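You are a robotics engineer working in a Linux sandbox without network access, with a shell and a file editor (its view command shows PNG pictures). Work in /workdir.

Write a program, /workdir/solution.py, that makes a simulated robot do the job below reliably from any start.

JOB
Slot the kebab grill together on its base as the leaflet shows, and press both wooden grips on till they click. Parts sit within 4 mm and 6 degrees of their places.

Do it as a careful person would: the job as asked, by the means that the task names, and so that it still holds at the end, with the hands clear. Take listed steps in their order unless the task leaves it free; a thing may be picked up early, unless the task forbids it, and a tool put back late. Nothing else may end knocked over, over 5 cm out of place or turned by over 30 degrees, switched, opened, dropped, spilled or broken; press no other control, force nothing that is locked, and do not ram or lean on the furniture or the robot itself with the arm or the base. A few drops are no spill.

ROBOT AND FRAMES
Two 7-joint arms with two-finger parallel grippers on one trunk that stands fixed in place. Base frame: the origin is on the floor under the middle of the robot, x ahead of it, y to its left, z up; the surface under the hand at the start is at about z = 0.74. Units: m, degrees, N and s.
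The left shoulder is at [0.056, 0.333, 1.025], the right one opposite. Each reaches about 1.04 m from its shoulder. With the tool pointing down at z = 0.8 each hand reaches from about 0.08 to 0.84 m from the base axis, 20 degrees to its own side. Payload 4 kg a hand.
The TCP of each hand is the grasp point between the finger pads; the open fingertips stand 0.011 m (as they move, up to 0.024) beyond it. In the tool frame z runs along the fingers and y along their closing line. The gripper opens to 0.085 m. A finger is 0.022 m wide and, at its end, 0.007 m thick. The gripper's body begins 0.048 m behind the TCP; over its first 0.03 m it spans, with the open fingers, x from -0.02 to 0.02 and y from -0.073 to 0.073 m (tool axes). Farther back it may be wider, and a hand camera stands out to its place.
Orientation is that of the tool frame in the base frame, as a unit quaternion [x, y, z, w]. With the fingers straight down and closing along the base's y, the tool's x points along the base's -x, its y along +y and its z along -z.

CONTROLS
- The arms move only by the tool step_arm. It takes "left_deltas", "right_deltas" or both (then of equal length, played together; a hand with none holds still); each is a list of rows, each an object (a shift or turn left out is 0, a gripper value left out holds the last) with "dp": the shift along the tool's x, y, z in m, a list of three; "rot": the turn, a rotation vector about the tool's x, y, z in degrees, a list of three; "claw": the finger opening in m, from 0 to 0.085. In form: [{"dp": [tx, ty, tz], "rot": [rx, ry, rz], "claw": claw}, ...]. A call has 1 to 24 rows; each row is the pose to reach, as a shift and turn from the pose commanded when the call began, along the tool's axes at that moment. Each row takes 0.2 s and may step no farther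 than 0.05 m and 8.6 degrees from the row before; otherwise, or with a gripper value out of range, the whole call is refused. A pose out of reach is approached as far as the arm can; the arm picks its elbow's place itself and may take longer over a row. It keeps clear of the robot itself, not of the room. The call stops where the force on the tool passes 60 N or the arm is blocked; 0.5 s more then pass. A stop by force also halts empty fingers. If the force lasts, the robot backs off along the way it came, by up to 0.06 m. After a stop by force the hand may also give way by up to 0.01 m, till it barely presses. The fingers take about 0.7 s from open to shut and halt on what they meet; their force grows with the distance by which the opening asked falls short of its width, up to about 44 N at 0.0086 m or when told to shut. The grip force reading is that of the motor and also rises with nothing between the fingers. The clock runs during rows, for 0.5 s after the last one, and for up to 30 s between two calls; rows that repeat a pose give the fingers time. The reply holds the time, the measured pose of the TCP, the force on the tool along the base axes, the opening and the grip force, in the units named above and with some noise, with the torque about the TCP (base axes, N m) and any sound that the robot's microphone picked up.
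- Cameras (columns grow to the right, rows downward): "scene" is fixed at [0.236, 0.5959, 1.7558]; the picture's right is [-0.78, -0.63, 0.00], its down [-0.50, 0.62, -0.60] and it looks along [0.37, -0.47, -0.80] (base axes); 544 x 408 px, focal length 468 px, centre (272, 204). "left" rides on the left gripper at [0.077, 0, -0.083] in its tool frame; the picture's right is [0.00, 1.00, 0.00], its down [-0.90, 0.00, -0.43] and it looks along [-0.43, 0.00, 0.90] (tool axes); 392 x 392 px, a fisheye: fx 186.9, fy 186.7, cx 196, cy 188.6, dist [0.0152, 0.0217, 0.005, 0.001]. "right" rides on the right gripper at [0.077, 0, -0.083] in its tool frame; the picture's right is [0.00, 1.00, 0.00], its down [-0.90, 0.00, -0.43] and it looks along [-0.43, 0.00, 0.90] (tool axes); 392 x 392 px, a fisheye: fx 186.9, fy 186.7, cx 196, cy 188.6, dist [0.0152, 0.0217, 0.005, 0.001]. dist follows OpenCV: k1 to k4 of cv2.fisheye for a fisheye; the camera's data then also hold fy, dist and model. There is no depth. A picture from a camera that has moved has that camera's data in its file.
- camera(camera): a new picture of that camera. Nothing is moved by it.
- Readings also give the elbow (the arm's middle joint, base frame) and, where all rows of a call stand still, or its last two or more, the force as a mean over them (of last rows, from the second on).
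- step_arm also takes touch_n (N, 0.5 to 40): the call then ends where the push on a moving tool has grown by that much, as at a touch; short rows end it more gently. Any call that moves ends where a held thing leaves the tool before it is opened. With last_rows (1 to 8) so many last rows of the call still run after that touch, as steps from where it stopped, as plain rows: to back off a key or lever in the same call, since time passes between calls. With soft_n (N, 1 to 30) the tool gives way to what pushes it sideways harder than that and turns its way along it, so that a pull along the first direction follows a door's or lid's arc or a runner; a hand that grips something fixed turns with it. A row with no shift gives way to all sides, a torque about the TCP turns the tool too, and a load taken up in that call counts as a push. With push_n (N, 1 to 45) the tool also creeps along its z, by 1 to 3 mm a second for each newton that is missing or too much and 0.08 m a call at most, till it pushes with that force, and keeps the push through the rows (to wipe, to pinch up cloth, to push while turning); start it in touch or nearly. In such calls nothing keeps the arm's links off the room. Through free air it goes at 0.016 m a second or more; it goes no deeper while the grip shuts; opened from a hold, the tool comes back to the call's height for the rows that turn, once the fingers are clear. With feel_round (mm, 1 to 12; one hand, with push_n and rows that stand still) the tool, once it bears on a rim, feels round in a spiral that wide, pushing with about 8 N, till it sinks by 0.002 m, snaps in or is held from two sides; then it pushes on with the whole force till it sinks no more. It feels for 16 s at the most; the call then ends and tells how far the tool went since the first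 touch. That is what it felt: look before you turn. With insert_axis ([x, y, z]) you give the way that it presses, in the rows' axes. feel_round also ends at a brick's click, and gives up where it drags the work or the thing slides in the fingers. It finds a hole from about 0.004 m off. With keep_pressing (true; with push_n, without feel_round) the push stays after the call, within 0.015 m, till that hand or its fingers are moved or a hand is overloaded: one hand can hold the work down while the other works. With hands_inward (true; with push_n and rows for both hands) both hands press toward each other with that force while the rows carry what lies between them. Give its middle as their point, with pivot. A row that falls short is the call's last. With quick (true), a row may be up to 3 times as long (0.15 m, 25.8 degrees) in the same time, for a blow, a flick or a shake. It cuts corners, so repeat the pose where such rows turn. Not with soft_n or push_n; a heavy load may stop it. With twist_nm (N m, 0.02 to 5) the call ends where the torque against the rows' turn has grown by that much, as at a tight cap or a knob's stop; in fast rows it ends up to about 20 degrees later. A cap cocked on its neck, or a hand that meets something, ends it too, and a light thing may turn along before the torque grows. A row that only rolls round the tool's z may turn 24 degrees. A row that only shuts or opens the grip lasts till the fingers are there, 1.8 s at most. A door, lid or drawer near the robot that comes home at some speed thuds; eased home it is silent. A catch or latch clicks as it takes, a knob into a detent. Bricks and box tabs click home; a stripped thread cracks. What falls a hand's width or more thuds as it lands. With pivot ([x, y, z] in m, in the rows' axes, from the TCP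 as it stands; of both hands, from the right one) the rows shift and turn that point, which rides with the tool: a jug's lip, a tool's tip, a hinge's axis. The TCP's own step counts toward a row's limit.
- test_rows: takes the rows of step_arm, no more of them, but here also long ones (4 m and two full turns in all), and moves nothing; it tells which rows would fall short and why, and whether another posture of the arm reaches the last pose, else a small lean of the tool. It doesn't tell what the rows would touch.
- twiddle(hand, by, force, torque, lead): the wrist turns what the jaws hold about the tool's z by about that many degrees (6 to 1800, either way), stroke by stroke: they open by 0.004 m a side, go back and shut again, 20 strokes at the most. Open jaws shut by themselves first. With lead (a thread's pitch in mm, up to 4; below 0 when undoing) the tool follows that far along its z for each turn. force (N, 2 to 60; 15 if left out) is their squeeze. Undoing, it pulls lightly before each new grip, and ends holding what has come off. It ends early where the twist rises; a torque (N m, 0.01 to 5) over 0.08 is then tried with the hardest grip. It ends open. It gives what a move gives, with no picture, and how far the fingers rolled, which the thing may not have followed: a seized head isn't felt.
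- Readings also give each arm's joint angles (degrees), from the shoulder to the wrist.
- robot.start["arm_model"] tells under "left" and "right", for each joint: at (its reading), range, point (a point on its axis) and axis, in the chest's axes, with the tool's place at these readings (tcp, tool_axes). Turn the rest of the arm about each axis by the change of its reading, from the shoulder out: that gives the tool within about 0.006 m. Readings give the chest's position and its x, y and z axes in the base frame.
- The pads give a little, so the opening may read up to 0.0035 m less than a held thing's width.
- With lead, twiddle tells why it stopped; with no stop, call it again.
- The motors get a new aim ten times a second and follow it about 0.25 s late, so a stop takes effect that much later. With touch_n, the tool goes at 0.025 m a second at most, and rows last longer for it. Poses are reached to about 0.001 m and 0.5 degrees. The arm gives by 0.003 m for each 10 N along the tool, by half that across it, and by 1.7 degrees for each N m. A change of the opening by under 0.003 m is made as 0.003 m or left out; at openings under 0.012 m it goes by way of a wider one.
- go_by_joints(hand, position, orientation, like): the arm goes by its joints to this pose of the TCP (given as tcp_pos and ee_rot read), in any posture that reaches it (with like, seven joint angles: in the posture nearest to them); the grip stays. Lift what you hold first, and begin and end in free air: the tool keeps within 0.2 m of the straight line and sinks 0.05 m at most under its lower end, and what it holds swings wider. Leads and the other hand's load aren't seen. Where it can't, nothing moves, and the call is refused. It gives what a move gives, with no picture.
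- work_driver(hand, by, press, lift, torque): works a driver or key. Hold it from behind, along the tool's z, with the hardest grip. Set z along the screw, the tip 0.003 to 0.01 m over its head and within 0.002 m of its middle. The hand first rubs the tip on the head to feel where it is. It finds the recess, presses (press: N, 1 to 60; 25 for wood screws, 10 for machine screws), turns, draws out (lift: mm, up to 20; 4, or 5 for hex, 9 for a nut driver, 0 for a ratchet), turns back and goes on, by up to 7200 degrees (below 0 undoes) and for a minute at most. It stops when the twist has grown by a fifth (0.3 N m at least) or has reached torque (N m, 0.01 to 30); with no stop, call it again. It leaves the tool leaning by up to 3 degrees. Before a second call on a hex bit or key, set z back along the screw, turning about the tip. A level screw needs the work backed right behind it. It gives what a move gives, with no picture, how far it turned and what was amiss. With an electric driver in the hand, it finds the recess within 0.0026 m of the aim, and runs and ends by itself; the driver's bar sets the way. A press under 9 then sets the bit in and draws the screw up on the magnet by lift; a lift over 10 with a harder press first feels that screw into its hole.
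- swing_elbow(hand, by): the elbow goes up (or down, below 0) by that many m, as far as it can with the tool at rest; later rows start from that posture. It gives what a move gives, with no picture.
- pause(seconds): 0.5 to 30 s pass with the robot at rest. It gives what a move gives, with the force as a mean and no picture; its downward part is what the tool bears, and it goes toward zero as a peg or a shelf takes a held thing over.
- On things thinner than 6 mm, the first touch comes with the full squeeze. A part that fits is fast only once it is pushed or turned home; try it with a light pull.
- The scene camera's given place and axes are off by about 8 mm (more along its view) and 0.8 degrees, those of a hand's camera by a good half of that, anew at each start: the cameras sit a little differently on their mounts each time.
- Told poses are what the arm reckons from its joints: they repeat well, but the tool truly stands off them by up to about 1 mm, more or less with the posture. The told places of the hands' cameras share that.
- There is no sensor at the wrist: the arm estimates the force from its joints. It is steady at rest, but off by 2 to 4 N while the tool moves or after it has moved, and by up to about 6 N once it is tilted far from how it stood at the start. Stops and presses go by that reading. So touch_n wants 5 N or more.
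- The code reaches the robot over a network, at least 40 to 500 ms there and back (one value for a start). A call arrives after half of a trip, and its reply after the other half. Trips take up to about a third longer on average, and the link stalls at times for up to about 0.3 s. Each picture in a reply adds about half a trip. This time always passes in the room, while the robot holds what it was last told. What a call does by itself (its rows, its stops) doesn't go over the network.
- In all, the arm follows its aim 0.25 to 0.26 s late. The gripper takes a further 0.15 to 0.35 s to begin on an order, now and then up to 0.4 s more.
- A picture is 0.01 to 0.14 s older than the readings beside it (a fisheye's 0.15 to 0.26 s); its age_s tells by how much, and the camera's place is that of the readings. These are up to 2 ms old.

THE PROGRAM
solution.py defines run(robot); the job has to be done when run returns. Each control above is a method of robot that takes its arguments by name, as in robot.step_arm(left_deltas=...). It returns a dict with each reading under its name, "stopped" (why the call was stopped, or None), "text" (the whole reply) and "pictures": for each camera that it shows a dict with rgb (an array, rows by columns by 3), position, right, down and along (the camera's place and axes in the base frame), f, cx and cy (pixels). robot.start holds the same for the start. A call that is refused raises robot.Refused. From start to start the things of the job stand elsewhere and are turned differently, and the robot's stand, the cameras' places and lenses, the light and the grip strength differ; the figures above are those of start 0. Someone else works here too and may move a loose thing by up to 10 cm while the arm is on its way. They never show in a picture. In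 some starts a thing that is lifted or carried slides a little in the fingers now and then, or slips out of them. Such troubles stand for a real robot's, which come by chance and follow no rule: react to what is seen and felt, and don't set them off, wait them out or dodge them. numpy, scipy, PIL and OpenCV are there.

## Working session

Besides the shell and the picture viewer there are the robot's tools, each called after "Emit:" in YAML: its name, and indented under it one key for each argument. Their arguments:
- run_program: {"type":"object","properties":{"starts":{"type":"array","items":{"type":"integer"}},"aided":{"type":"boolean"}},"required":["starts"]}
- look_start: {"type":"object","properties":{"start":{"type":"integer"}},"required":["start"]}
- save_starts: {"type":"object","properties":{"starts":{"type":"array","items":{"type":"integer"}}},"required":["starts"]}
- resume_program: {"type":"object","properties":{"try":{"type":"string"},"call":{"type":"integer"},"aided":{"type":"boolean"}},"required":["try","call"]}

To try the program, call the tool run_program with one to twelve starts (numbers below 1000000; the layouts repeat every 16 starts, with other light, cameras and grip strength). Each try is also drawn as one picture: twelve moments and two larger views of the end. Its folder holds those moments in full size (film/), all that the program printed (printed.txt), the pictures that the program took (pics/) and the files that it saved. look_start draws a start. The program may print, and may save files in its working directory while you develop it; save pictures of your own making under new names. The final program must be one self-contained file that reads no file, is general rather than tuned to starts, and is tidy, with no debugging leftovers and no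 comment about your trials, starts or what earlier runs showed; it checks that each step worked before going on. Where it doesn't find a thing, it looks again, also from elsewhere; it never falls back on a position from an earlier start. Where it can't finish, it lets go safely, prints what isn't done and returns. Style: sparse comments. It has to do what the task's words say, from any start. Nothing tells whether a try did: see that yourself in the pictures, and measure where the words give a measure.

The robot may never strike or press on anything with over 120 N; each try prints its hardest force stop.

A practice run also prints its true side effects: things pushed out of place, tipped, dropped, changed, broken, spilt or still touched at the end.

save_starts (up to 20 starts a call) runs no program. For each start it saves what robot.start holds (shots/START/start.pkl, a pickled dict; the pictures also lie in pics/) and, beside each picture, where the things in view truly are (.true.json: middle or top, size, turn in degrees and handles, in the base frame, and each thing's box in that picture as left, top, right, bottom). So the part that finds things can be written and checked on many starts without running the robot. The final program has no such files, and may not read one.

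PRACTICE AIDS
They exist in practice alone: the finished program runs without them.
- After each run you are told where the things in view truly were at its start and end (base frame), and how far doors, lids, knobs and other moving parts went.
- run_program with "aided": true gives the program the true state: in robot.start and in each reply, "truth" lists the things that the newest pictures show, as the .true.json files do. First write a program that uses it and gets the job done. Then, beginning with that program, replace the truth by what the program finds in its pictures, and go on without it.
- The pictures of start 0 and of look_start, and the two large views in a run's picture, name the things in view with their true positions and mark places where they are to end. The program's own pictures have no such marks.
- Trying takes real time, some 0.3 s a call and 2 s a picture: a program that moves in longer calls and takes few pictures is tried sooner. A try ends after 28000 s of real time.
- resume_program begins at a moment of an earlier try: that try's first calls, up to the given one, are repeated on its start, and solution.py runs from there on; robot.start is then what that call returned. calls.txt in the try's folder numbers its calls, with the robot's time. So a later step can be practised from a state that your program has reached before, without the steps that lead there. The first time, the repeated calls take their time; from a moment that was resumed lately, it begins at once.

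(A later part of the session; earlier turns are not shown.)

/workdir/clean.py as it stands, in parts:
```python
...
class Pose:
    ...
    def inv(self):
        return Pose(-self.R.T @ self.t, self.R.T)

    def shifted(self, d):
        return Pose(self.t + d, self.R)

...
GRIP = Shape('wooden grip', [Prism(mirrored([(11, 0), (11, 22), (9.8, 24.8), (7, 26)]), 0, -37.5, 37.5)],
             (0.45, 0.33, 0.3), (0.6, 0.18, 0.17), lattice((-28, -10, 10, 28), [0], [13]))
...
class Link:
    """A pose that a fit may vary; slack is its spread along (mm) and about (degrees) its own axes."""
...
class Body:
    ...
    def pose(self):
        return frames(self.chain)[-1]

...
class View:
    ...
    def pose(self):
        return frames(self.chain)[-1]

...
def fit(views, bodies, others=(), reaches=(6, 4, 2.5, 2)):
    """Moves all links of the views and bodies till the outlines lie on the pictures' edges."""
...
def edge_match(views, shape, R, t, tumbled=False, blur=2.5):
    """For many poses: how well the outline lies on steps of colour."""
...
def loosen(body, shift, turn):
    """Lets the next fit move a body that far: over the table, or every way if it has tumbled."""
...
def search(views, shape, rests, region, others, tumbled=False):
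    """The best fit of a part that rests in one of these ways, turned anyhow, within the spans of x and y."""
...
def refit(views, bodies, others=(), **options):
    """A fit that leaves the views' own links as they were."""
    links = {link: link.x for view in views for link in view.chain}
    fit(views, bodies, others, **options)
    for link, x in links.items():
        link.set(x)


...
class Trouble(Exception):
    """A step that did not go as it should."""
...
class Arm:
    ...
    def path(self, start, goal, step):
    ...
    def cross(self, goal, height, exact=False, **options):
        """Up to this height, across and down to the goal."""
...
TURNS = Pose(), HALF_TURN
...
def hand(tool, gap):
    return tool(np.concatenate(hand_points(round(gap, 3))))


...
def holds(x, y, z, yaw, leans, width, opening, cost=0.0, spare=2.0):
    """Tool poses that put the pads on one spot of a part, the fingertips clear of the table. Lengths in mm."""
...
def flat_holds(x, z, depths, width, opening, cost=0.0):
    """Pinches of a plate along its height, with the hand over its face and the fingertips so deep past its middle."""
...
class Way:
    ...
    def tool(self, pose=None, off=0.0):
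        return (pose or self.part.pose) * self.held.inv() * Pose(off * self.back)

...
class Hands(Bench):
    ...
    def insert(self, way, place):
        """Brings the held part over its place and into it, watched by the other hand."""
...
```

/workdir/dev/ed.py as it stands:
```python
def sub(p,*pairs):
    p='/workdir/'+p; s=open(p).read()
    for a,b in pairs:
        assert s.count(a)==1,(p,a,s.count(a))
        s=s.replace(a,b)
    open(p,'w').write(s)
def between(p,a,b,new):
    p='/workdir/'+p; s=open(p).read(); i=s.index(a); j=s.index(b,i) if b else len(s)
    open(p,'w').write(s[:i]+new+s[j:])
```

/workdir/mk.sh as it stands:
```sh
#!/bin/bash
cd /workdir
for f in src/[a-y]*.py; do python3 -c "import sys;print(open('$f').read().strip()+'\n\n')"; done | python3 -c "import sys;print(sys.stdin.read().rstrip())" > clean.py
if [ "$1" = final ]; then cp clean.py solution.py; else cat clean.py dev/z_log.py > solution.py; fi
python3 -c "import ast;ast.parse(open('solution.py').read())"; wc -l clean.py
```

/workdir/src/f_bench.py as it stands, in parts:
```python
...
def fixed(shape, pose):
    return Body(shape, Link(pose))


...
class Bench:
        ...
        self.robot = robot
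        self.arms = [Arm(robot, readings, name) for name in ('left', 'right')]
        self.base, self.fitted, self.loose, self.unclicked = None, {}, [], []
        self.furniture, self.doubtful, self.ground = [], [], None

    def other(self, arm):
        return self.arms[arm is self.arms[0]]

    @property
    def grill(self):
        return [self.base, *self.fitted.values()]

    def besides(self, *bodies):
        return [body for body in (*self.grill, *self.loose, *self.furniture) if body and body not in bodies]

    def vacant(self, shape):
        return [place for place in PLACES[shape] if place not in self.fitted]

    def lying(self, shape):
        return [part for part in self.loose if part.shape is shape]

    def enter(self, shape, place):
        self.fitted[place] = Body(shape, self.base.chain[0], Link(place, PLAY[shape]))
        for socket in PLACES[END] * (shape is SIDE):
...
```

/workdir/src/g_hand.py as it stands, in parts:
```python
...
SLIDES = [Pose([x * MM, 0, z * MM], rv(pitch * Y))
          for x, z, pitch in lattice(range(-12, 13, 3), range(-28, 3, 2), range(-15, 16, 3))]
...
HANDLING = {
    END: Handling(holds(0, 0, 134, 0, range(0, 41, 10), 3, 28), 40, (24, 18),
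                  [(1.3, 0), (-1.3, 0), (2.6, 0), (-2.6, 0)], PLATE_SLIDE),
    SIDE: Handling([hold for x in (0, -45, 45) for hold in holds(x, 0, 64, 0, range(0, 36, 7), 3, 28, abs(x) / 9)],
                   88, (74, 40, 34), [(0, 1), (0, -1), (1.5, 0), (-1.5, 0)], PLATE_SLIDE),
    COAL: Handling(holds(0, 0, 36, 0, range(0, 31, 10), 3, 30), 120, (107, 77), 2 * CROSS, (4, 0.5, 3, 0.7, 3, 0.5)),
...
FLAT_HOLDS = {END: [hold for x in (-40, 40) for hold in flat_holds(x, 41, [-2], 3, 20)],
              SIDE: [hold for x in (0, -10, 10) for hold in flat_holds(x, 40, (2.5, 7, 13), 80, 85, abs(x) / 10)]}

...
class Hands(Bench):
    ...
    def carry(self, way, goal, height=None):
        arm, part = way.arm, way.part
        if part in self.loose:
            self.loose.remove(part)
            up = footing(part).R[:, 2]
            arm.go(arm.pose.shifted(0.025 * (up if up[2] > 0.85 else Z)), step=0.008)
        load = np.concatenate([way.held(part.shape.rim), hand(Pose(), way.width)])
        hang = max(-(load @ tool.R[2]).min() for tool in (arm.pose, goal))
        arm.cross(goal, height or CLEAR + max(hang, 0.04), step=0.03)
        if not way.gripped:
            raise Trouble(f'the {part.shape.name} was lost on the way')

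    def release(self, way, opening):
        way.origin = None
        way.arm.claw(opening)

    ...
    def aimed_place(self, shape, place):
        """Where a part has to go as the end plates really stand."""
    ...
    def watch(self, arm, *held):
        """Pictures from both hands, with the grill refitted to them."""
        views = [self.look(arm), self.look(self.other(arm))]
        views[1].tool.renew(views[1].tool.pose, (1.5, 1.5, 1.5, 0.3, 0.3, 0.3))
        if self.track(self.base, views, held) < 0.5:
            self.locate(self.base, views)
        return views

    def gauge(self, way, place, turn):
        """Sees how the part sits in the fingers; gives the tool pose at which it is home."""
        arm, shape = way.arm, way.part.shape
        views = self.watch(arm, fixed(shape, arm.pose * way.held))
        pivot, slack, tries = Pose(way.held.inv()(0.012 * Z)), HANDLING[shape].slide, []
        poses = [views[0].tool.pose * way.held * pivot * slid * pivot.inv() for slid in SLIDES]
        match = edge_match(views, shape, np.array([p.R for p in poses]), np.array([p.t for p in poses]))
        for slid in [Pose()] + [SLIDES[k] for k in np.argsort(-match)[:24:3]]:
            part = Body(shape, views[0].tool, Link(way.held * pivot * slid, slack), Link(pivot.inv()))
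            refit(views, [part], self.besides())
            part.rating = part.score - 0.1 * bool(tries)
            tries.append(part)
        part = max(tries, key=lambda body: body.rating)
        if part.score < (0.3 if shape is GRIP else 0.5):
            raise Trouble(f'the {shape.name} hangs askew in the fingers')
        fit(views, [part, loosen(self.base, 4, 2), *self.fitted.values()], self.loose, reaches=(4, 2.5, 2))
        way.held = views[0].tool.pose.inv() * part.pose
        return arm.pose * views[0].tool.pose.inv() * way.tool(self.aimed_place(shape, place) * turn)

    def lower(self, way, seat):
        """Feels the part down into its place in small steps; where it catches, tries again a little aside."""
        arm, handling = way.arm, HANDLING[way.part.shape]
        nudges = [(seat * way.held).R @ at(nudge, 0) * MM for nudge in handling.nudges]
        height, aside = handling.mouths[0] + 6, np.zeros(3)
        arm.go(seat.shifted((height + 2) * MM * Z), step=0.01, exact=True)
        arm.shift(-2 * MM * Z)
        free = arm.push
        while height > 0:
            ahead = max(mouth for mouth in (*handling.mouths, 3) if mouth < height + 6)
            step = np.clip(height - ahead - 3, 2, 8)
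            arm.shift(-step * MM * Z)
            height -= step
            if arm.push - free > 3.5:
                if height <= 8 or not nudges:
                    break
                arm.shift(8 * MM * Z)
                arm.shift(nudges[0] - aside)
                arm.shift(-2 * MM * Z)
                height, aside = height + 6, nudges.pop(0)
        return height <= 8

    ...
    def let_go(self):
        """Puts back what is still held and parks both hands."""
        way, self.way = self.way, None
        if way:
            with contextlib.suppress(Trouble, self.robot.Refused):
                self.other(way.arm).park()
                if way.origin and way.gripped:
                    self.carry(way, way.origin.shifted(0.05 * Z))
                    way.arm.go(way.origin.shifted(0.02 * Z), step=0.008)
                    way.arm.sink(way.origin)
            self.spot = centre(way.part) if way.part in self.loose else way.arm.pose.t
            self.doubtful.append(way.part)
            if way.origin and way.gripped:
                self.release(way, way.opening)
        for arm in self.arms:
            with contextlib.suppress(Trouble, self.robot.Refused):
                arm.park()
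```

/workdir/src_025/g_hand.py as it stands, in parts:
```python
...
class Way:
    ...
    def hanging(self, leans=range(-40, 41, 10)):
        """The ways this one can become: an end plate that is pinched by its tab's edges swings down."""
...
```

```bash
cd /workdir && ls dev runs | head -150 && cat dev/z_log.py dev/drop.py dev/res.py dev/ed.py dev/l.sh dev/t23.py dev/t27.py
```

```text
dev:
a1.py
a2.py
a3.py
a4.py
cam.py
drop.py
e1.py
e2.py
e3.py
ed.py
fit0.py
g.sh
gcrop.py
gset.py
joints.py
l.sh
l14.npy
lay.py
lib0.py
lib1.py
lib2.py
m1.py
m2.py
m3.py
m4.py
mm.py
mont.py
ov.py
r14.npy
r14.pkl
reach.py
res.py
s1.py
slid.py
t1.py
t10.py
t11.py
t12.py
t13.py
t14.py
t15.py
t16.py
t17.py
t18.py
t19.py
t2.py
t20.py
t21.py
t22.py
t23.py
t24.py
t25.py
t26.py
t27.py
t3.py
t4.py
t5.py
t6.py
t7.py
t8.py
t9.py
util.py
x1.py
z_log.py

runs:
002_start12
003_start14
004_start14
005_start14
006_start14
007_start14
007_start5
009_start10
010_start1
011_start1
012_start1
013_start1
014_start0
014_start10
014_start13
014_start14
014_start2
014_start3
014_start4
014_start5
014_start6
014_start7
015_start1
016_start1
016_start10
016_start11
016_start4
016_start7
016_start8
017_start16
017_start17
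017_start18
017_start19
017_start20
017_start21
017_start22
017_start25
017_start26
017_start28
017_start29
017_start31
018_start10
018_start16
018_start17
018_start18
018_start19
018_start20
018_start21
018_start22
018_start25
018_start28
018_start29
018_start31
019_start10
019_start16
019_start17
019_start19
019_start20
019_start21
019_start22
019_start23
019_start24
019_start27
019_start29
019_start30
020_start20
021_start20
022_start20
023_start20
024_start20
025_start20
026_start20
027_start20
028_start0
028_start1
028_start12
028_start2
028_start3
028_start5
028_start7
028_start8


# ---- development logging ----
import pickle as _pk, traceback as _tb, time as _time
np.set_printoptions(suppress=True, linewidth=220, precision=4)
_S = {'shots': [], 'log': open('log.txt', 'w'), 'job': None, 'truth': [], 'depth': 0, 'events': []}
_NAMES = {'grill base': BASE, 'grill end plate': END, 'grill side plate': SIDE, 'charcoal plate': COAL, 'wire grid': GRID, 'wooden grip': GRIP}
def _now(): return _S['job'].arms[0].readings['time'] if _S['job'] else 0
def L(*a):
    print('%6.1f' % _now(), ' ' * _S['depth'], *a, file=_S['log'], flush=True)
def _err(body):
    T = [t for t in _S['truth'] if _NAMES.get(t['name']) is body.shape]
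    if not T: return ''
    t = min(T, key=lambda t: norm(centre(body) - t['centre']))
    return 'err %s t%.0f/%.0f' % (((centre(body) - t['centre']) * 1000).round(1), t['tilt'], body.pose.tilt)
def _show(x):
    if isinstance(x, Body): return '%s%s y%.0f' % (x.shape.name[:4], centre(x).round(3), x.pose.yaw)
    if isinstance(x, Way): return '%s %s lean%.0f c%.1f' % (x.arm.name, _show(x.part) + ' w%.0f ' % (x.width * 1000) + _show(x.goal), angle(x.tool().R[:, 2], -Z), x.cost)
    if isinstance(x, Pose): return 'P%s y%.0f' % (x.t.round(3), x.yaw)
    if isinstance(x, (bool, np.bool_)): return str(x)
    if isinstance(x, float): return '%.2f' % x
    return ''
def _wrap(cls, name, after=None, quiet=False):
    if not hasattr(cls, name): return
    f = getattr(cls, name)
    def g(self, *a, **k):
        if not quiet: L('>' + name, *[_show(x) for x in a])
        _S['depth'] += 1; t0 = _time.process_time()
        try: r = f(self, *a, **k)
        except Trouble as e:
            L('TROUBLE in', name, e); raise
        finally: _S['depth'] -= 1
        if after: after(self, r, *a)
        elif r is not None: L('<' + name, _show(r), 'cpu %.0f' % (_time.process_time() - t0))
        return r
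    setattr(cls, name, g)
_call = Arm.call
def _logged_call(self, control, **k):
    try: return _call(self, control, **k)
    finally:
        extra = [l for l in self.readings['text'].split('\n') if l and not l.startswith(('time', 'left', 'right', 'chest'))]
        if extra: L('  *', self.name, self.pose.t, 'F', self.read('ft_force'), 'gap', self.gap, [e[:160] for e in extra], self.read('joint angles').round())
Arm.call = _logged_call
_follow = Arm.follow
def _logged_follow(self, poses, *a, **k):
    p0 = self.pose; r = _follow(self, poses, *a, **k)
    if not r and 'touch_n' not in k: L('  * SHORT', self.name, 'from', p0.t, 'to', poses[-1].t, poses[-1].R[:, 2].round(2), 'at', self.pose.t, self.pose.R[:, 2].round(2), 'off %.1f' % norm(rotvec(self.pose.R.T @ poses[-1].R)), len(poses), self.read('joint angles').round(), self.posture(poses[-1]).round())
    return r
Arm.follow = _logged_follow
def _look(self, arm):
    rep = self.robot.camera(camera=arm.name); d = dict(rep['pictures'][arm.name])
    d.update(cam=arm.name, truth=rep.get('truth'), tag='%.0f' % _now(), mount=(arm.mount.pose.t, arm.mount.pose.R),
             state={k: v for k, v in arm.readings.items() if k not in ('arm_model', 'pictures', 'text', 'truth')},
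             bodies=[(b.shape.name, b.pose.t, b.pose.R) for b in self.besides()])
    if _S['shots'] and _S['shots'][-1]['tag'] == d['tag']: _S['truth'] = _S['truth'] + (d['truth'] or [])
    else: _S['truth'] = d['truth'] or []
    _S['shots'].append(d)
    v = View(d, arm.mount, [(a.pose, a.gap) for a in (arm, self.other(arm))]); v.n = len(_S['shots']) - 1
    return v
Bench.look = _look
_fit = fit
def fit(views, bodies, *a, **k):
    _fit(views, bodies, *a, **k); _S['last'] = bodies
    for v in views:
        _S['shots'][v.n]['fit'] = ((v.pose.t, v.pose.R), [(b.shape.name, b.pose.t, b.pose.R) for b in bodies])
def _scores(bs): return ' '.join('%s %.2f/%d' % (b.shape.name[:4], b.score, b.seen) for b in bs)
def _after_gauge(self, seat, way, place, turn):
    d = way.arm.pose * way.held; g = seat * way.held; slid = way.first.inv() * way.held if hasattr(way, 'first') else Pose()
    L('gauge #%d' % (len(_S['shots']) - 2), 'off', ((d.inv() * g).t * 1000).round(1), rotvec(d.R.T @ g.R).round(2), 'slid', (slid.t * 1000).round(1), rotvec(slid.R).round(1), _scores(_S['last']), _err(_S['last'][0]))
def _after_take(self, ok, way):
    if ok: way.first = way.held; L('<take', _show(way), 'gap', way.arm.gap, 'force', way.arm.read('grip_force'), 'span %.3f' % norm(way.arm.stretch(way.arm.pose)), way.arm.read('joint angles').round())
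    else: L('<take none', len(self.misses), 'gap', way.arm.gap)
def _after_track(self, r, part, views, *a):
    L('track', [v.n for v in views][:3], _show(part), _scores(_S['last']), _err(part),
      *(['play'] + [(b.chain[1].x * b.chain[1].sigma * [1e3, 1e3, 1e3, 1, 1, 1]).round(1) for b in list(self.fitted.values())[-2:]] if part is self.base else []))
def _after_survey(self, r):
    for b in self.grill + self.loose: L('  ', _show(b), '%.2f' % b.score, _err(b))
_shift = Arm.shift
def _logged_shift(self, d):
    p = self.pose.t; _shift(self, d)
    _S.setdefault('steps', []).append('%.1f:%.1f%s' % ((self.pose.t[2] - 0.74) * 1000, self.push, '' if norm(d[:2]) < 5e-4 else '~'))
Arm.shift = _logged_shift
def _after_steps(self, r, *a):
    L('steps', r, ' '.join(_S.pop('steps', [])), *(['seat %.1f' % ((a[1].t[2] - 0.74) * 1000), 'F', a[0].arm.read('ft_force')] if len(a) > 1 and isinstance(a[1], Pose) else []))
_wrap(Bench, 'survey', lambda s, r, v: _after_survey(s, r)); _wrap(Bench, 'review', lambda s, r, *a: _after_survey(s, r)); _wrap(Bench, 'track', _after_track, True)
_wrap(Bench, 'find', lambda s, r, sh, *a: s.ground is not None and L('find', sh.name, r and (_show(r), '%.2f' % r.rating, _err(r))), True)
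_wrap(Bench, 'find_fallen', lambda s, r, sh, *a: L('fallen', sh.name, r and (_show(r), '%.2f' % r.rating, r.tumbled, _err(r))), True)
_wrap(Hands, 'take', _after_take, True); _wrap(Hands, 'gauge', _after_gauge, True); _wrap(Hands, 'lower', _after_steps, True); _wrap(Hands, 'press', _after_steps, True)
for _n in ('base_goal', 'vantage', 'headroom'): _wrap(Job, _n, None, True)
for _n in 'install click relay drag let_go rescue hand_over'.split(): _wrap(Job, _n)
_work = Job.work
def _logged_work(self, *a):
    try: _work(self, *a)
    except Exception as e:
        L('SETBACK', repr(e), _truth_now(self.robot) if _S['truth'] else ''); raise
Job.work = _logged_work
def _truth_now(robot):
    return [(t['name'][-10:], t['centre'], t['yaw'], t['tilt']) for t in robot.camera(camera='scene').get('truth') or [] if t['name'] in _NAMES]
_rolled = rolled_right
def rolled_right(views, grip, others):
    b = _rolled(views, grip, others); L('rolled', 'cap', b.pose.R[:, 2].round(2), 'rating %.2f' % b.rating, [(t['yaw'], t['tilt']) for t in _S['truth'] if t['name'] == 'wooden grip' and norm(centre(b) - t['centre']) < .02][:1]); return b
_init = Bench.__init__
def _logged_init(self, robot): _init(self, robot); _S['job'] = self
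Bench.__init__ = _logged_init
_tour = Bench.tour
def _logged_tour(self, n):
    r = _tour(self, n); _S['truth'] = [t for d in _S['shots'][-8:] for t in d['truth'] or []]; L('tour', len(_S['shots']) - 8); return r
Bench.tour = _logged_tour
def _verdict(robot):
    T = {}
    for c in ('left', 'right', 'scene'):
        for t in robot.camera(camera=c).get('truth') or []:
            if t['name'] in _NAMES: T[t['name'], tuple(t['centre'])] = t
    base = [t for t in T.values() if t['name'] == 'grill base']
    if not base: return
    B = flat(*base[0]['centre'][:2], TABLE, base[0]['yaw']); out = []; worst = 0
    for t in T.values():
        sh = _NAMES[t['name']]
        if sh is BASE: continue
        e = min((B.inv()(t['centre']) - p(sh.middle) for p in PLACES[sh]), key=norm) * 1000
        worst = max(worst, norm(e)); out.append('%s%s' % (sh.name[:4], e.round().astype(int)) + (' t%d' % t['tilt'] if t['tilt'] > 1 else ''))
    L('VERDICT', 'OK' if worst < 4 and len(out) == 8 else 'BAD', len(out), 'worst %.1f' % worst, *out)
_run = run
def run(robot):
    try: _run(robot)
    except Exception:
        L(' < '.join(l.strip() for l in _tb.format_exc().splitlines()[::-1] if l.startswith('    ') and '^' not in l and '~' not in l and 'try:' not in l)[:500], _tb.format_exc().splitlines()[-1]); print(_tb.format_exc().splitlines()[-1])
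    finally:
        if _S['truth']: _verdict(robot)
        _pk.dump(_S['shots'], open('shots.pkl', 'wb'))
# builds a practice solution.py that lets parts fall on purpose: drop.py "{'end plate':1,...}" stop_after_fitted seed
import sys,os
os.system('cd /workdir && ./mk.sh')
open('/workdir/solution.py','a').write(f'''

_TO_DROP, _STOP, _SEED = {sys.argv[1]}, {sys.argv[2]}, {sys.argv[3]}
_carry = Hands.carry
def _dropping_carry(j, way, goal, height=None):
    shape, arm = way.part.shape, way.arm
    if 'rng' not in _S: _S['rng'] = np.random.default_rng(_SEED + int(np.asarray(j.robot.start['pictures']['scene']['rgb']).sum()))
    rng = _S['rng']
    if way.part in j.loose and not way.part.tumbled and _TO_DROP.get(shape.name, 0) > 0 and (
            height is None and (_TO_DROP[shape.name] >= len(j.vacant(shape)) or rng.random() < 0.5) or height and rng.random() < 0.3):
        _TO_DROP[shape.name] -= 1
        follow = arm.follow
        def cut(poses, *a, **k):
            if len(poses) < 6: return follow(poses, *a, **k)
            del arm.follow
            n = int(rng.uniform(0.35, 0.95) * len(poses)); start = arm.pose
            rows = [{{'dp': d.t.tolist(), 'rot': rotvec(d.R).tolist()}} for d in (start.inv() * p for p in poses[:n])]
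            if n > 24: follow(poses[:n - 10]); start = arm.pose; rows = [{{'dp': d.t.tolist(), 'rot': rotvec(d.R).tolist()}} for d in (start.inv() * p for p in poses[n - 10:n])]
            rows[-3 if len(rows) > 2 else 0]['claw'] = min(way.width + 0.015, 0.085)
            arm.call('step_arm', **{{arm.name + '_deltas': rows}}); arm.call('pause', seconds=1); L('DROP', shape.name, arm.pose.t)
            raise Trouble('dropped on purpose')
        arm.follow = cut
    try: return _carry(j, way, goal, height)
    finally: arm.__dict__.pop('follow', None)
Hands.carry = _dropping_carry
_step2 = Job.step
def _limited(j):
    if len(j.fitted) >= _STOP: L('ENOUGH'); raise SystemError('enough')
    _step2(j)
Job.step = _limited
_w3 = Job.work
def _few(j, attempt, setbacks):
    if setbacks > 2: L('GIVEUP'); raise SystemError('giveup')
    _w3(j, attempt, setbacks)
Job.work = _few
''')
# builds solution.py that restores the job's state from a shot of an earlier run (for resume_program)
import sys,pickle,os,numpy as np
run,k=sys.argv[1],int(sys.argv[2]); stop=sys.argv[3] if len(sys.argv)>3 else 'None'
spot=sys.argv[4]
os.system('cd /workdir && ./mk.sh')
S=pickle.load(open(f'/workdir/runs/{run}/shots.pkl','rb')); st=pickle.load(open('/workdir/shots/0/start.pkl','rb'))
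mounts={c:[np.array(x).tolist() for x in [d for d in S if d['cam']==c][-1]['mount']] for c in('left','right')}
lit=lambda B:[(n,t.tolist(),R.tolist()) for n,t,R in B]
model={a:{'point':[np.array(st['arm_model'][a]['point'][0]).tolist()]} for a in('left','right')}
open('/workdir/solution.py','a').write(f'''

_SH = {{s.name: s for s in (BASE, END, SIDE, COAL, GRID, GRIP, RACK)}}
_init2 = Job.__init__
def _restored(j, robot):
    robot.start.setdefault('arm_model', {model!r})
    _init2(j, robot)
    for a in j.arms: a.mount.renew(Pose(*{mounts!r}[a.name]))
    B = [fixed(_SH[n], Pose(t, R)) for n, t, R in {lit(S[k]['bodies'])!r}]
    j.base = B[0]; j.furniture = [b for b in B if b.shape is RACK]
    for b in B[1:]:
        if b.shape is RACK: continue
        home = [p for p in j.vacant(b.shape) if b.pose.near(j.base.pose * p, 0.006, 6)]
        j.enter(b.shape, home[0]) if home else j.loose.append(b)
    j.ground = cv2.convexHull(np.concatenate([Pose(t, R)(_SH[n].rim) for n, t, R in {lit(S[8]['bodies'])!r}])[:, :2].astype(np.float32))
    j.spot = np.array({spot})
    j.stands = [fixed(_SH[n], Pose(t, R)) for n, t, R in {lit(S[8]['bodies'][1:5])!r}]
Job.__init__ = _restored
_step2 = Job.step
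def _limited(j):
    if len(j.fitted) >= {stop}: raise SystemError('enough')
    _step2(j)
Job.step = _limited
''')
def sub(p,*pairs):
    p='/workdir/'+p; s=open(p).read()
    for a,b in pairs:
        assert s.count(a)==1,(p,a,s.count(a))
        s=s.replace(a,b)
    open(p,'w').write(s)
def between(p,a,b,new):
    p='/workdir/'+p; s=open(p).read(); i=s.index(a); j=s.index(b,i) if b else len(s)
    open(p,'w').write(s[:i]+new+s[j:])
#!/bin/bash
# log of a run between two times, without the routine review lines
awk -v a=${2:-0} -v b=${3:-99999} '$1>=a && $1<=b' /workdir/runs/$1/log.txt | cut -c1-${W:-260} | grep -v 'track \[[0-9]*, [0-9]*, [0-9]*\] \(side\|wire\|char\|wood\)' | grep -v '^ *[0-9.]*     \(side\|wire\|char\|wood\|base\|end \)' | grep -v '>review'
# offline: state from a shot, search for the fallen part in the tour, plan the rescue
import sys,pickle,time; sys.path.insert(0,'/workdir')
from clean import *
np.set_printoptions(suppress=True,linewidth=200,precision=3)
SH={s.name:s for s in (BASE,END,SIDE,COAL,GRID,GRIP,RACK)}
NAMES={'grill base':BASE,'grill end plate':END,'grill side plate':SIDE,'charcoal plate':COAL,'wire grid':GRID,'wooden grip':GRIP}
class Rb: pass
def restore(run,k):
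    S=pickle.load(open(f'/workdir/runs/{run}/shots.pkl','rb'))
    r=Rb(); r.start=pickle.load(open('/workdir/shots/0/start.pkl','rb')); j=Job(r)
    for a in j.arms: a.mount.renew(Pose(*[d for d in S if d['cam']==a.name][-1]['mount']))
    B=[fixed(SH[n],Pose(t,R)) for n,t,R in S[k]['bodies']]
    j.base=B[0]; j.furniture=[b for b in B if b.shape is RACK]
    for b in B[1:]:
        if b.shape is RACK: continue
        home=[p for p in j.vacant(b.shape) if b.pose.near(j.base.pose*p,0.006,6)]
        if home: j.enter(b.shape,home[0])
        else:
            b.tumbled=min(b.pose.tilt,abs(b.pose.tilt-90) if b.shape is GRIP else 99)>4; j.loose.append(b)
    j.ground=cv2.convexHull(np.concatenate([Pose(t,R)(SH[n].rim) for n,t,R in S[8]['bodies']])[:,:2].astype(np.float32))
    def view(d):
        j.arms[0].readings.update(d['state']); a=j.arms[d['cam']=='right']
        return View(d,a.mount,[(b.pose,b.gap) for b in (a,j.other(a))])
    return j,S,view
def lean(t): return angle(t.R[:,2],-Z)
def plan(j,part):
    t0=time.time(); print('direct',j.placing(j.ways(part))[0])
    ways=sorted(j.ways(part,FACE_HOLDS[part.shape]+FLAT_HOLDS[part.shape]),key=lambda w:w.cost); print(len(ways),'ways')
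    for w in ways[:6]:
        c,o=j.passing(w); g=w.held.inv()
        print(w.arm.name,'w%.0f c%.1f'%(w.width*1e3,w.cost),g.t,g.R[:,2].round(1),'cam',g.R[:,0].round(1),'lean %.0f'%lean(w.tool()),'pass %.1f'%c,o and (centre(o.part),'leans %.0f %.0f'%(lean(w.tool(o.part.pose)),lean(o.tool())),w.arm.posture(w.tool(o.part.pose)).round(),o.arm.posture(o.tool()).round(),o.held.inv().t))
    print('%.0fs'%(time.time()-t0))
if __name__=='__main__':
    run,k,shape=sys.argv[1],int(sys.argv[2]),eval(sys.argv[3])
    j,S,view=restore(run,k); V=[view(d) for d in S[k:k+8]]
    j.loose=[b for b in j.loose if not b.tumbled]
    T={tuple(t['centre']):t for d in S[k:k+8] for t in d['truth'] if NAMES.get(t['name']) is shape}
    T=[t for t in T.values() if all(norm(centre(b)-t['centre'])>0.01 for b in j.besides() if b.shape is shape)]; print([(t['centre'],t['tilt']) for t in T])
    t0=time.time(); p=j.find_fallen(shape,V,around(T[0]['centre']+np.array([.04,-.03,0]),0.14)); print(p and (centre(p),p.pose.tilt,p.rating,p.score),'%.0fs'%(time.time()-t0))
    if p and shape in FACE_HOLDS: j.loose.append(p); plan(j,p)
import sys; sys.path.insert(0,'/workdir/dev')
from t23 import *
np.set_printoptions(legacy='1.25')
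j,S,view=restore('027_start20',17)
j.enter(END,j.vacant(END)[0]) if j.vacant(END) else 0
for yaw in (0,90,200):
    p=Body(SIDE,Link(flat(0.55,0.5,0,yaw)*resting(SIDE,90)),tumbled=True); j.loose.append(p); plan(j,p); j.loose.remove(p)
```

```bash
cd /workdir && ./mk.sh && cat > dev/t28.py <<'EOF'
import sys; sys.path.insert(0,'/workdir')
from clean import *
np.set_printoptions(suppress=True,linewidth=200,precision=0)
for gx in (0,-10,-15,-20):
  for g in flat_holds(gx,40,[2.5],80,85):
    if g.tool.R[0,0]<0 and 0: continue
    giver=KDTree(hand(g.tool,g.opening)); row=[]
    for tx in (10,15,20):
      for lean in (0,14,28,35,42):
        best=0
        for turn in TURNS:
          for h in holds(tx*(1 if turn is TURNS[0] else -1),0,64,0,[lean],3,20):
            t=turn*h.tool
            best=max(best,min(giver.query(hand(t.shifted(o*Z),h.opening))[0].min() for o in (0,.03,.06)))
        row.append(best*1000)
    print(gx,'dir',g.tool.R[:,2].round(1).tolist(),'cam',g.tool.R[0,0].round(),np.array(row).reshape(3,-1).round().astype(int).tolist())
EOF
python3 dev/t28.py
```

```text
1655 clean.py
0 dir [0.0, -1.0, -0.0] cam 1.0 [[1, 1, 1, 1, 2], [1, 1, 1, 2, 1], [2, 1, 2, 0, 1]]
0 dir [-0.3, -1.0, -0.0] cam 1.0 [[1, 1, 1, 1, 1], [1, 1, 1, 1, 1], [1, 1, 1, 1, 2]]
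0 dir [0.3, -1.0, -0.0] cam 1.0 [[0, 1, 1, 1, 1], [1, 1, 1, 2, 1], [1, 1, 2, 1, 1]]
0 dir [-0.5, -0.9, -0.0] cam 1.0 [[1, 1, 1, 1, 1], [1, 1, 1, 1, 1], [1, 1, 1, 1, 1]]
0 dir [0.5, -0.9, -0.0] cam 1.0 [[0, 2, 2, 2, 2], [1, 1, 1, 1, 1], [1, 2, 2, 2, 1]]
0 dir [0.0, -1.0, -0.0] cam -1.0 [[1, 1, 1, 1, 2], [1, 1, 1, 2, 1], [2, 1, 2, 0, 1]]
0 dir [0.3, -1.0, -0.0] cam -1.0 [[0, 1, 1, 1, 1], [1, 1, 1, 2, 1], [1, 1, 2, 1, 1]]
0 dir [-0.3, -1.0, -0.0] cam -1.0 [[1, 1, 1, 1, 1], [1, 1, 1, 1, 1], [1, 1, 1, 1, 2]]
0 dir [0.5, -0.9, 0.0] cam -1.0 [[0, 2, 2, 2, 2], [1, 1, 1, 1, 1], [1, 2, 2, 2, 1]]
0 dir [-0.5, -0.9, -0.0] cam -1.0 [[1, 1, 1, 1, 1], [1, 1, 1, 1, 1], [1, 1, 1, 1, 1]]
-10 dir [0.0, -1.0, -0.0] cam 1.0 [[2, 1, 2, 0, 1], [1, 1, 3, 3, 3], [1, 2, 6, 3, 2]]
-10 dir [-0.3, -1.0, -0.0] cam 1.0 [[1, 1, 1, 1, 2], [1, 1, 2, 2, 2], [1, 1, 2, 1, 2]]
-10 dir [0.3, -1.0, -0.0] cam 1.0 [[1, 1, 2, 1, 1], [1, 4, 4, 3, 1], [1, 9, 7, 5, 4]]
-10 dir [-0.5, -0.9, -0.0] cam 1.0 [[1, 1, 1, 1, 1], [1, 1, 1, 1, 1], [0, 1, 1, 1, 1]]
-10 dir [0.5, -0.9, -0.0] cam 1.0 [[1, 2, 2, 2, 1], [2, 6, 6, 3, 2], [4, 9, 9, 7, 6]]
-10 dir [0.0, -1.0, -0.0] cam -1.0 [[2, 1, 2, 0, 1], [1, 1, 3, 3, 3], [1, 2, 6, 3, 2]]
-10 dir [0.3, -1.0, -0.0] cam -1.0 [[1, 1, 2, 1, 1], [1, 4, 4, 3, 1], [1, 9, 7, 5, 4]]
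-10 dir [-0.3, -1.0, -0.0] cam -1.0 [[1, 1, 1, 1, 2], [1, 1, 2, 2, 2], [1, 1, 2, 1, 2]]
-10 dir [0.5, -0.9, 0.0] cam -1.0 [[1, 2, 2, 2, 1], [2, 6, 6, 3, 2], [4, 9, 9, 7, 6]]
-10 dir [-0.5, -0.9, -0.0] cam -1.0 [[1, 1, 1, 1, 1], [1, 1, 1, 1, 1], [0, 1, 1, 1, 1]]
-15 dir [0.0, -1.0, -0.0] cam 1.0 [[1, 1, 3, 3, 3], [1, 2, 6, 3, 2], [2, 6, 9, 7, 7]]
-15 dir [-0.3, -1.0, -0.0] cam 1.0 [[1, 1, 2, 2, 2], [1, 1, 2, 1, 2], [1, 2, 3, 3, 1]]
-15 dir [0.3, -1.0, -0.0] cam 1.0 [[1, 4, 4, 3, 1], [1, 9, 7, 5, 4], [6, 14, 11, 10, 9]]
-15 dir [-0.5, -0.9, -0.0] cam 1.0 [[1, 1, 1, 1, 1], [0, 1, 1, 1, 1], [1, 1, 1, 1, 1]]
-15 dir [0.5, -0.9, -0.0] cam 1.0 [[2, 6, 6, 3, 2], [4, 9, 9, 7, 6], [7, 14, 12, 10, 10]]
-15 dir [0.0, -1.0, -0.0] cam -1.0 [[1, 1, 3, 3, 3], [1, 2, 6, 3, 2], [2, 6, 9, 7, 7]]
-15 dir [0.3, -1.0, -0.0] cam -1.0 [[1, 4, 4, 3, 1], [1, 9, 7, 5, 4], [6, 14, 11, 10, 9]]
-15 dir [-0.3, -1.0, -0.0] cam -1.0 [[1, 1, 2, 2, 2], [1, 1, 2, 1, 2], [1, 2, 3, 3, 1]]
-15 dir [0.5, -0.9, 0.0] cam -1.0 [[2, 6, 6, 3, 2], [4, 9, 9, 7, 6], [7, 14, 12, 10, 10]]
-15 dir [-0.5, -0.9, -0.0] cam -1.0 [[1, 1, 1, 1, 1], [0, 1, 1, 1, 1], [1, 1, 1, 1, 1]]
-20 dir [0.0, -1.0, -0.0] cam 1.0 [[1, 2, 6, 3, 2], [2, 6, 9, 7, 7], [2, 11, 14, 12, 12]]
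-20 dir [-0.3, -1.0, -0.0] cam 1.0 [[1, 1, 2, 1, 2], [1, 2, 3, 3, 1], [1, 1, 7, 7, 6]]
-20 dir [0.3, -1.0, -0.0] cam 1.0 [[1, 9, 7, 5, 4], [6, 14, 11, 10, 9], [11, 19, 16, 15, 14]]
-20 dir [-0.5, -0.9, -0.0] cam 1.0 [[0, 1, 1, 1, 1], [1, 1, 1, 1, 1], [1, 1, 2, 2, 2]]
-20 dir [0.5, -0.9, -0.0] cam 1.0 [[4, 9, 9, 7, 6], [7, 14, 12, 10, 10], [11, 18, 16, 15, 14]]
-20 dir [0.0, -1.0, -0.0] cam -1.0 [[1, 2, 6, 3, 2], [2, 6, 9, 7, 7], [2, 11, 14, 12, 12]]
-20 dir [0.3, -1.0, -0.0] cam -1.0 [[1, 9, 7, 5, 4], [6, 14, 11, 10, 9], [11, 19, 16, 15, 14]]
-20 dir [-0.3, -1.0, -0.0] cam -1.0 [[1, 1, 2, 1, 2], [1, 2, 3, 3, 1], [1, 1, 7, 7, 6]]
-20 dir [0.5, -0.9, 0.0] cam -1.0 [[4, 9, 9, 7, 6], [7, 14, 12, 10, 10], [11, 18, 16, 15, 14]]
-20 dir [-0.5, -0.9, -0.0] cam -1.0 [[0, 1, 1, 1, 1], [1, 1, 1, 1, 1], [1, 1, 2, 2, 2]]
```

```bash
cd /workdir && grep -n "SETBACK\|>let_go\|>hand_over\|>install\|<take\|DROP\|gauge\|GIVEUP\|\* right" runs/028_start0/log.txt | cut -c1-230 | tail -32
```

```text
111: 893.3   >hand_over left end [0.631 0.154 0.803] y150 w3  lean33 c0.3 right end [0.48  0.05  0.986] y60 w3  lean66 c2.0
113: 928.1   >install right end [0.478 0.051 0.987] y60 w3  lean65 c2.0 P[-0.115  0.     0.012] y90
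116: 963.2    gauge #47 off [ -0.7  -0.5 -41.4] [-0.14  0.76  0.16] slid [0. 0. 0.] [0. 0. 0.] end  0.85/144 base 0.95/184 end  0.72/187 err [-0.4  0.5  1.6] t1/1
124:1050.6  <take left side[0.617 0.35  0.792] y90 w3  lean0 c0.0 gap 0.0029 force 39.6 span 0.565 [ -1.  46.   2.  81.  -2.  52. -86.]
125:1050.6  >install left side[0.617 0.35  0.792] y90 w3  lean0 c0.0 P[ 0.    -0.065  0.052] y0
127:1058.2   DROP side plate [0.6167 0.2299 0.9946]
129:1058.2  SETBACK Trouble('dropped on purpose') [('grill base', [0.614, 0.026, 0.758], 177.0, 0), (' end plate', [0.732, 0.019, 0.827], 177.0, 2), (' end plate', [0.499, 0.033, 0.827], 177.0, 0), ('side plate', [0.554, 0.341, 0.
130:1058.2  >let_go
155:1252.3   <take none 1 gap 0.085
160:1296.3   <take left side[0.634 0.23  0.778] y54 w80  lean2 c3.1 gap 0.0796 force 36.6 span 0.584 [ 11.  52.  -1.  76.   4.  52. 111.]
161:1296.3   >hand_over left side[0.634 0.23  0.778] y54 w80  lean2 c3.1 right side[ 0.48  -0.1    1.042] y-53 w3  lean39 c5.7
163:1337.9   >install right side[ 0.482 -0.096  1.043] y-53 w3  lean39 c5.7 P[ 0.    -0.065  0.052] y0
166:1370.3    gauge #69 off [-17.5  -0.5 -83.6] [-0.04  5.91 -0.15] slid [0. 0. 0.] [0. 0. 0.] side 0.91/252 base 0.96/108 end  0.59/60 end  0.80/134 err [-2.5  0.   0.9] t6/6
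168:1378.9    gauge #71 off [ -6.1   0.8 -85.5] [ 0.23  2.83 -0.14] slid [0. 0. 0.] [0. 0. 0.] side 0.88/249 base 0.85/123 end  0.58/51 end  0.82/127 err [-2.  -1.1  1.1] t3/3
170:1386.5    gauge #73 off [ -7.7  -0.4 -85.2] [-0.04  3.53 -0.14] slid [0. 0. 0.] [0. 0. 0.] side 0.89/256 base 0.95/116 end  0.57/38 end  0.82/127 err [-2.2 -0.6  0.9] t3/4
172:1394.3    gauge #75 off [ -7.4  -0.2 -85.6] [-0.24  3.43  0.29] slid [0. 0. 0.] [0. 0. 0.] side 0.88/264 base 0.95/126 end  0.57/33 end  0.83/129 err [-1.9 -1.   0.3] t3/3
174:1402.2    gauge #77 off [ -7.5   0.  -86.3] [-0.19  3.54  0.08] slid [0. 0. 0.] [0. 0. 0.] side 0.89/267 base 0.93/122 end  0.59/37 end  0.81/127 err [-1.8 -0.1  0.9] t3/4
176:1410.3    gauge #79 off [ -7.6  -0.  -84.7] [0.14 3.5  0.48] slid [0. 0. 0.] [0. 0. 0.] side 0.88/264 base 0.95/121 end  0.56/35 end  0.79/123 err [-2.2 -0.9  1.1] t3/4
179:1410.3  SETBACK Trouble('the side plate does not go in') [('grill base', [0.614, 0.026, 0.758], 177.0, 0), (' end plate', [0.732, 0.019, 0.827], 177.0, 2), (' end plate', [0.499, 0.033, 0.827], 177.0, 0), ('side plate', [0.554
180:1410.3  >let_go
204:1635.2  <take left side[0.554 0.343 0.793] y90 w3  lean0 c0.0 gap 0.0029 force 39.7 span 0.503 [ -1.  40.   2.  95.  -2.  45. -87.]
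205:1635.2  >install left side[0.554 0.343 0.793] y90 w3  lean0 c0.0 P[ 0.    -0.065  0.052] y0
208:1661.2   gauge #91 off [  3.6  -1.5 -89.3] [-0.3   0.36 -0.14] slid [-2.3 -0.5  2.7] [-0.2 -0.3 -0.3] side 0.87/236 base 0.74/206 end  0.65/92 end  0.71/207 err [-0.9  0.9  1.7] t0/0
212:1723.2  SETBACK Trouble('the side plate is not to be seen') [('grill base', [0.614, 0.026, 0.758], 177.0, 0), (' end plate', [0.73, 0.021, 0.827], 177.0, 1), (' end plate', [0.5, 0.034, 0.827], 177.0, 0), ('side plate', [0.618
213:1723.2  >let_go
232:1847.6  SETBACK Trouble('the side plate is not to be seen') [('grill base', [0.614, 0.026, 0.758], 177.0, 0), (' end plate', [0.73, 0.021, 0.827], 177.0, 1), (' end plate', [0.5, 0.034, 0.827], 177.0, 0), ('side plate', [0.618
233:1847.6  >let_go
252:1990.5  SETBACK Trouble('the side plate is not to be seen') [('grill base', [0.614, 0.026, 0.758], 177.0, 0), (' end plate', [0.729, 0.021, 0.827], 177.0, 0), (' end plate', [0.499, 0.034, 0.827], 177.0, 1), ('side plate', [0.
253:1990.5  >let_go
254:1990.5  GIVEUP
255:1990.5  >let_go
256:1990.5  if setbacks > 2: L('GIVEUP'); raise SystemError('giveup') < job.work(attempt, setbacks) SystemError: giveup
```

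```bash
cd /workdir && sed -n '179,184p;212p' runs/028_start0/log.txt | cut -c1-700; awk '{t=$2+0} 1' runs/028_start0/calls.txt | grep -n "" | sed -n '1,3p' | cut -c1-200; python3 - <<'EOF'
import re
for l in open('/workdir/runs/028_start0/calls.txt'):
    m=re.search(r'(\d+\.\d) s',l)
    if m and 1408<float(m.group(1))<1470: print(l[:170].rstrip())
EOF
```

```text
1410.3  SETBACK Trouble('the side plate does not go in') [('grill base', [0.614, 0.026, 0.758], 177.0, 0), (' end plate', [0.732, 0.019, 0.827], 177.0, 2), (' end plate', [0.499, 0.033, 0.827], 177.0, 0), ('side plate', [0.554, 0.341, 0.792], -90.0, 0), ('side plate', [0.62, 0.091, 0.915], -4.0, 4), ('coal plate', [0.571, -0.324, 0.761], 73.0, 0), ('wire grid', [0.78, -0.256, 0.759], 90.0, 0), ('ooden grip', [0.675, 0.175, 0.751], 90.0, 90), ('ooden grip', [0.625, -0.152, 0.751], -30.0, 90)]
1410.3  >let_go
1585.7  tour 81
1585.7  >review  
1585.7   track [81, 82, 83] base[0.614 0.028 0.758] y177 base 0.98/674 end  0.57/277 end  0.81/405 err [0.1 1.6 0.1] t0/0 play [-0.2 -0.8  0.   0.2 -0.   0.1] [ 1.1  0.2  0.2 -2.2  0.   0.1]
1585.7   track [81, 82, 83] side[0.554 0.343 0.793] y90 side 0.74/458 err [-0.1  1.6  0.5] t0/0
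1723.2  SETBACK Trouble('the side plate is not to be seen') [('grill base', [0.614, 0.026, 0.758], 177.0, 0), (' end plate', [0.73, 0.021, 0.827], 177.0, 1), (' end plate', [0.5, 0.034, 0.827], 177.0, 0), ('side plate', [0.618, 0.091, 0.832], 177.0, 0), ('side plate', [0.315, -0.569, 1.009], -31.0, 57), ('coal plate', [0.571, -0.324, 0.761], 73.0, 0), ('wire grid', [0.78, -0.256, 0.759], 90.0, 0), ('ooden grip', [0.675, 0.175, 0.751], 90.0, 90), ('ooden grip', [0.625, -0.152, 0.751], -30.0, 90)]
1:1 1.2 s step_arm
2:2 8.9 s go_by_joints
3:3 10.3 s step_arm
628 1408.7 s step_arm
629 1410.3 s step_arm
630 1410.9 s camera
631 1411.7 s camera
632 1413.0 s camera
633 1414.6 s step_arm
634 1417.5 s go_by_joints
635 1418.9 s step_arm
636 1425.1 s step_arm
637 1428.5 s step_arm
638 1431.2 s step_arm
639 1433.3 s step_arm
640 1434.7 s step_arm
641 1436.5 s step_arm
642 1438.3 s step_arm
643 1440.2 s step_arm
644 1442.0 s step_arm
645 1443.8 s step_arm
646 1445.6 s step_arm
647 1447.5 s step_arm
648 1449.9 s step_arm
649 1456.7 s go_by_joints
650 1458.1 s step_arm
651 1459.6 s step_arm
652 1463.4 s go_by_joints
653 1464.8 s step_arm
654 1466.2 s step_arm
655 1467.6 s step_arm
656 1469.1 s step_arm
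657 1469.6 s camera
```

```bash
cd /workdir && python3 - <<'EOF'
import pickle,numpy as np
S=pickle.load(open('runs/028_start0/shots.pkl','rb'))
for k in range(79,90):
    d=S[k]; print(k,d['cam'],d['tag'],d['state']['right_finger_gap'],d['state']['right_grip_force'],np.round(d['state']['right_tcp_pos'],3),[(t['centre'],t['tilt']) for t in d['truth'] if 'side' in t['name']])
EOF
grep -n "def claw" -A3 src/e_arm.py
```

```text
79 right 1410 0.0029 39.5 [0.566 0.095 0.941] [([0.554, 0.341, 0.792], 0), ([0.62, 0.091, 0.916], 3)]
80 left 1410 0.0029 39.5 [0.566 0.095 0.941] [([0.554, 0.341, 0.792], 0), ([0.62, 0.091, 0.916], 4)]
81 left 1469 0.0029 39.3 [ 0.3  -0.56  1.08] [([0.554, 0.341, 0.792], 0), ([0.328, -0.577, 1.03], 33)]
82 left 1484 0.0029 40.0 [ 0.3  -0.56  1.08] [([0.554, 0.341, 0.792], 0), ([0.328, -0.577, 1.03], 33)]
83 left 1495 0.0029 40.5 [ 0.3  -0.56  1.08] [([0.554, 0.341, 0.792], 0), ([0.327, -0.577, 1.03], 33)]
84 left 1514 0.0029 39.2 [ 0.3  -0.56  1.08] [([0.554, 0.341, 0.792], 0), ([0.327, -0.577, 1.03], 33)]
85 right 1531 0.0029 40.1 [ 0.504 -0.291  1.08 ] [([0.554, 0.341, 0.792], 0), ([0.55, -0.291, 1.04], 18)]
86 right 1546 0.0029 39.8 [ 0.444 -0.241  1.   ] [([0.554, 0.341, 0.792], 0), ([0.438, -0.272, 0.945], 38)]
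87 right 1557 0.0029 39.7 [ 0.394 -0.081  1.   ] [([0.554, 0.341, 0.792], 0), ([0.44, -0.089, 0.955], 24)]
88 right 1576 0.0029 39.8 [ 0.563 -0.2    1.   ] [([0.554, 0.341, 0.792], 0), ([0.55, -0.186, 0.937], 53)]
89 left 1612 0.0029 39.8 [ 0.3  -0.56  1.08] [([0.554, 0.341, 0.792], 0), ([0.318, -0.571, 1.018], 53)]
190:    def claw(self, opening):
191-        self.call('step_arm', **{f'{self.name}_deltas': [{'claw': opening}]})
```

```bash
cd /workdir && cp -r src src_028 && cat > /tmp/e.py <<'EOF'
import sys; sys.path.insert(0,'/workdir/dev')
from ed import *
sub('src/g_hand.py',
("[hold for x in (0, -45, 45) for hold in holds(x, 0, 64, 0, range(0, 36, 7), 3, 28, abs(x) / 9)]",
 "[hold for x in (0, -20, 20) for hold in holds(x, 0, 64, 0, range(0, 36, 7), 3, 28, abs(x) / 5)]"),
("[hold for x in (0, -10, 10) for hold in flat_holds(x, 40, (2.5, 7, 13), 80, 85, abs(x) / 10)]}",
 "[hold for x in (0, -20, 20) for hold in flat_holds(x, 40, (2.5, 7, 13), 80, 85)]}"),
("""    @property
    def gripped(self):
        return abs(self.arm.gap - self.width) < min(self.width - 0.001, 0.0045)
""","""    @property
    def loaded(self):
        return self.arm.gap > max(self.width - 0.0045, 0.001)

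    @property
    def gripped(self):
        return self.loaded and self.arm.gap < self.width + min(self.width - 0.001, 0.0045)
"""),
("""        if not way.gripped:
            raise Trouble(f'the {part.shape.name} was lost on the way')""",
"""        if not way.loaded:
            raise Trouble(f'the {part.shape.name} was lost on the way')"""),
("""                if way.origin and way.gripped:
                    self.carry(""","""                if way.origin and way.loaded:
                    self.carry("""),
("""            if way.origin and way.gripped:
                self.release(way, way.opening)""","""            if way.origin and way.loaded:
                self.release(way, way.opening)"""))
between('src/g_hand.py',"    def gauge(self, way, place, turn):","    def lower(self",'''    def hanging(self, way, views):
        """The held part, wherever it has slid between the pads; the first view is that of its own hand."""
        shape, tumbled, tool, tries = way.part.shape, way.part.tumbled, views[0].tool, []
        pads = Pose(0.012 * Z, np.column_stack([np.cross(Y, way.back), Y, way.back]))
        poses = [tool.pose * pads * slid * pads.inv() * way.held for slid in SLIDES]
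        match = edge_match(views, shape, np.array([p.R for p in poses]), np.array([p.t for p in poses]), tumbled)
        for slid in [Pose()] + [SLIDES[k] for k in np.argsort(-match)[:24:3]]:
            slack = (4, 2, 4, 2, 3, 2) if tumbled else HANDLING[shape].slide
            part = Body(shape, tool, Link(pads * slid, slack), Link(pads.inv() * way.held), tumbled=tumbled)
            refit(views, [part], self.besides())
            part.rating = part.score - 0.1 * bool(tries)
            tries.append(part)
        part = max(tries, key=lambda body: body.rating)
        if part.score < (0.3 if shape is GRIP else 0.5):
            raise Trouble(f'the {shape.name} hangs askew in the fingers')
        return part

    def gauge(self, way, place, turn):
        """Sees how the part sits in the fingers; gives the tool pose at which it is home."""
        arm, shape = way.arm, way.part.shape
        views = self.watch(arm, fixed(shape, arm.pose * way.held))
        part = self.hanging(way, views)
        fit(views, [part, loosen(self.base, 4, 2), *self.fitted.values()], self.loose, reaches=(4, 2.5, 2))
        way.held = views[0].tool.pose.inv() * part.pose
        return arm.pose * views[0].tool.pose.inv() * way.tool(self.aimed_place(shape, place) * turn)

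''')
EOF
python3 /tmp/e.py; grep -n "tumbled" src/g_hand.py src/h_job.py src/f_bench.py
```

```text
src/g_hand.py:220:        shape, tumbled, tool, tries = way.part.shape, way.part.tumbled, views[0].tool, []
src/g_hand.py:223:        match = edge_match(views, shape, np.array([p.R for p in poses]), np.array([p.t for p in poses]), tumbled)
src/g_hand.py:225:            slack = (4, 2, 4, 2, 3, 2) if tumbled else HANDLING[shape].slide
src/g_hand.py:226:            part = Body(shape, tool, Link(pads * slid, slack), Link(pads.inv() * way.held), tumbled=tumbled)
src/h_job.py:53:        for way in () if grip.tumbled else self.ways(grip, TOPPLE_HOLDS if on_end(grip) else ROLL_HOLDS, obstacles):
src/h_job.py:215:            onward.part = Body(shape, Link(pose), tumbled=True)
src/h_job.py:270:            if part.tumbled and shape in FACE_HOLDS and self.placing(self.ways(part))[0] > 8:
src/h_job.py:274:        options = [(cost - 9 * part.tumbled + sum(min(table[key][0], 20) for key in table if not {part, place} & {*key}),
src/f_bench.py:43:    if not part.tumbled:
src/f_bench.py:73:        body = loosen(Body(GRIP, Link(pose), tumbled=grip.tumbled), 3, 2)
src/f_bench.py:138:        fallen = search(views, shape, rests, region, self.besides(), tumbled=True)
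src/f_bench.py:200:                part.tumbled = False
```

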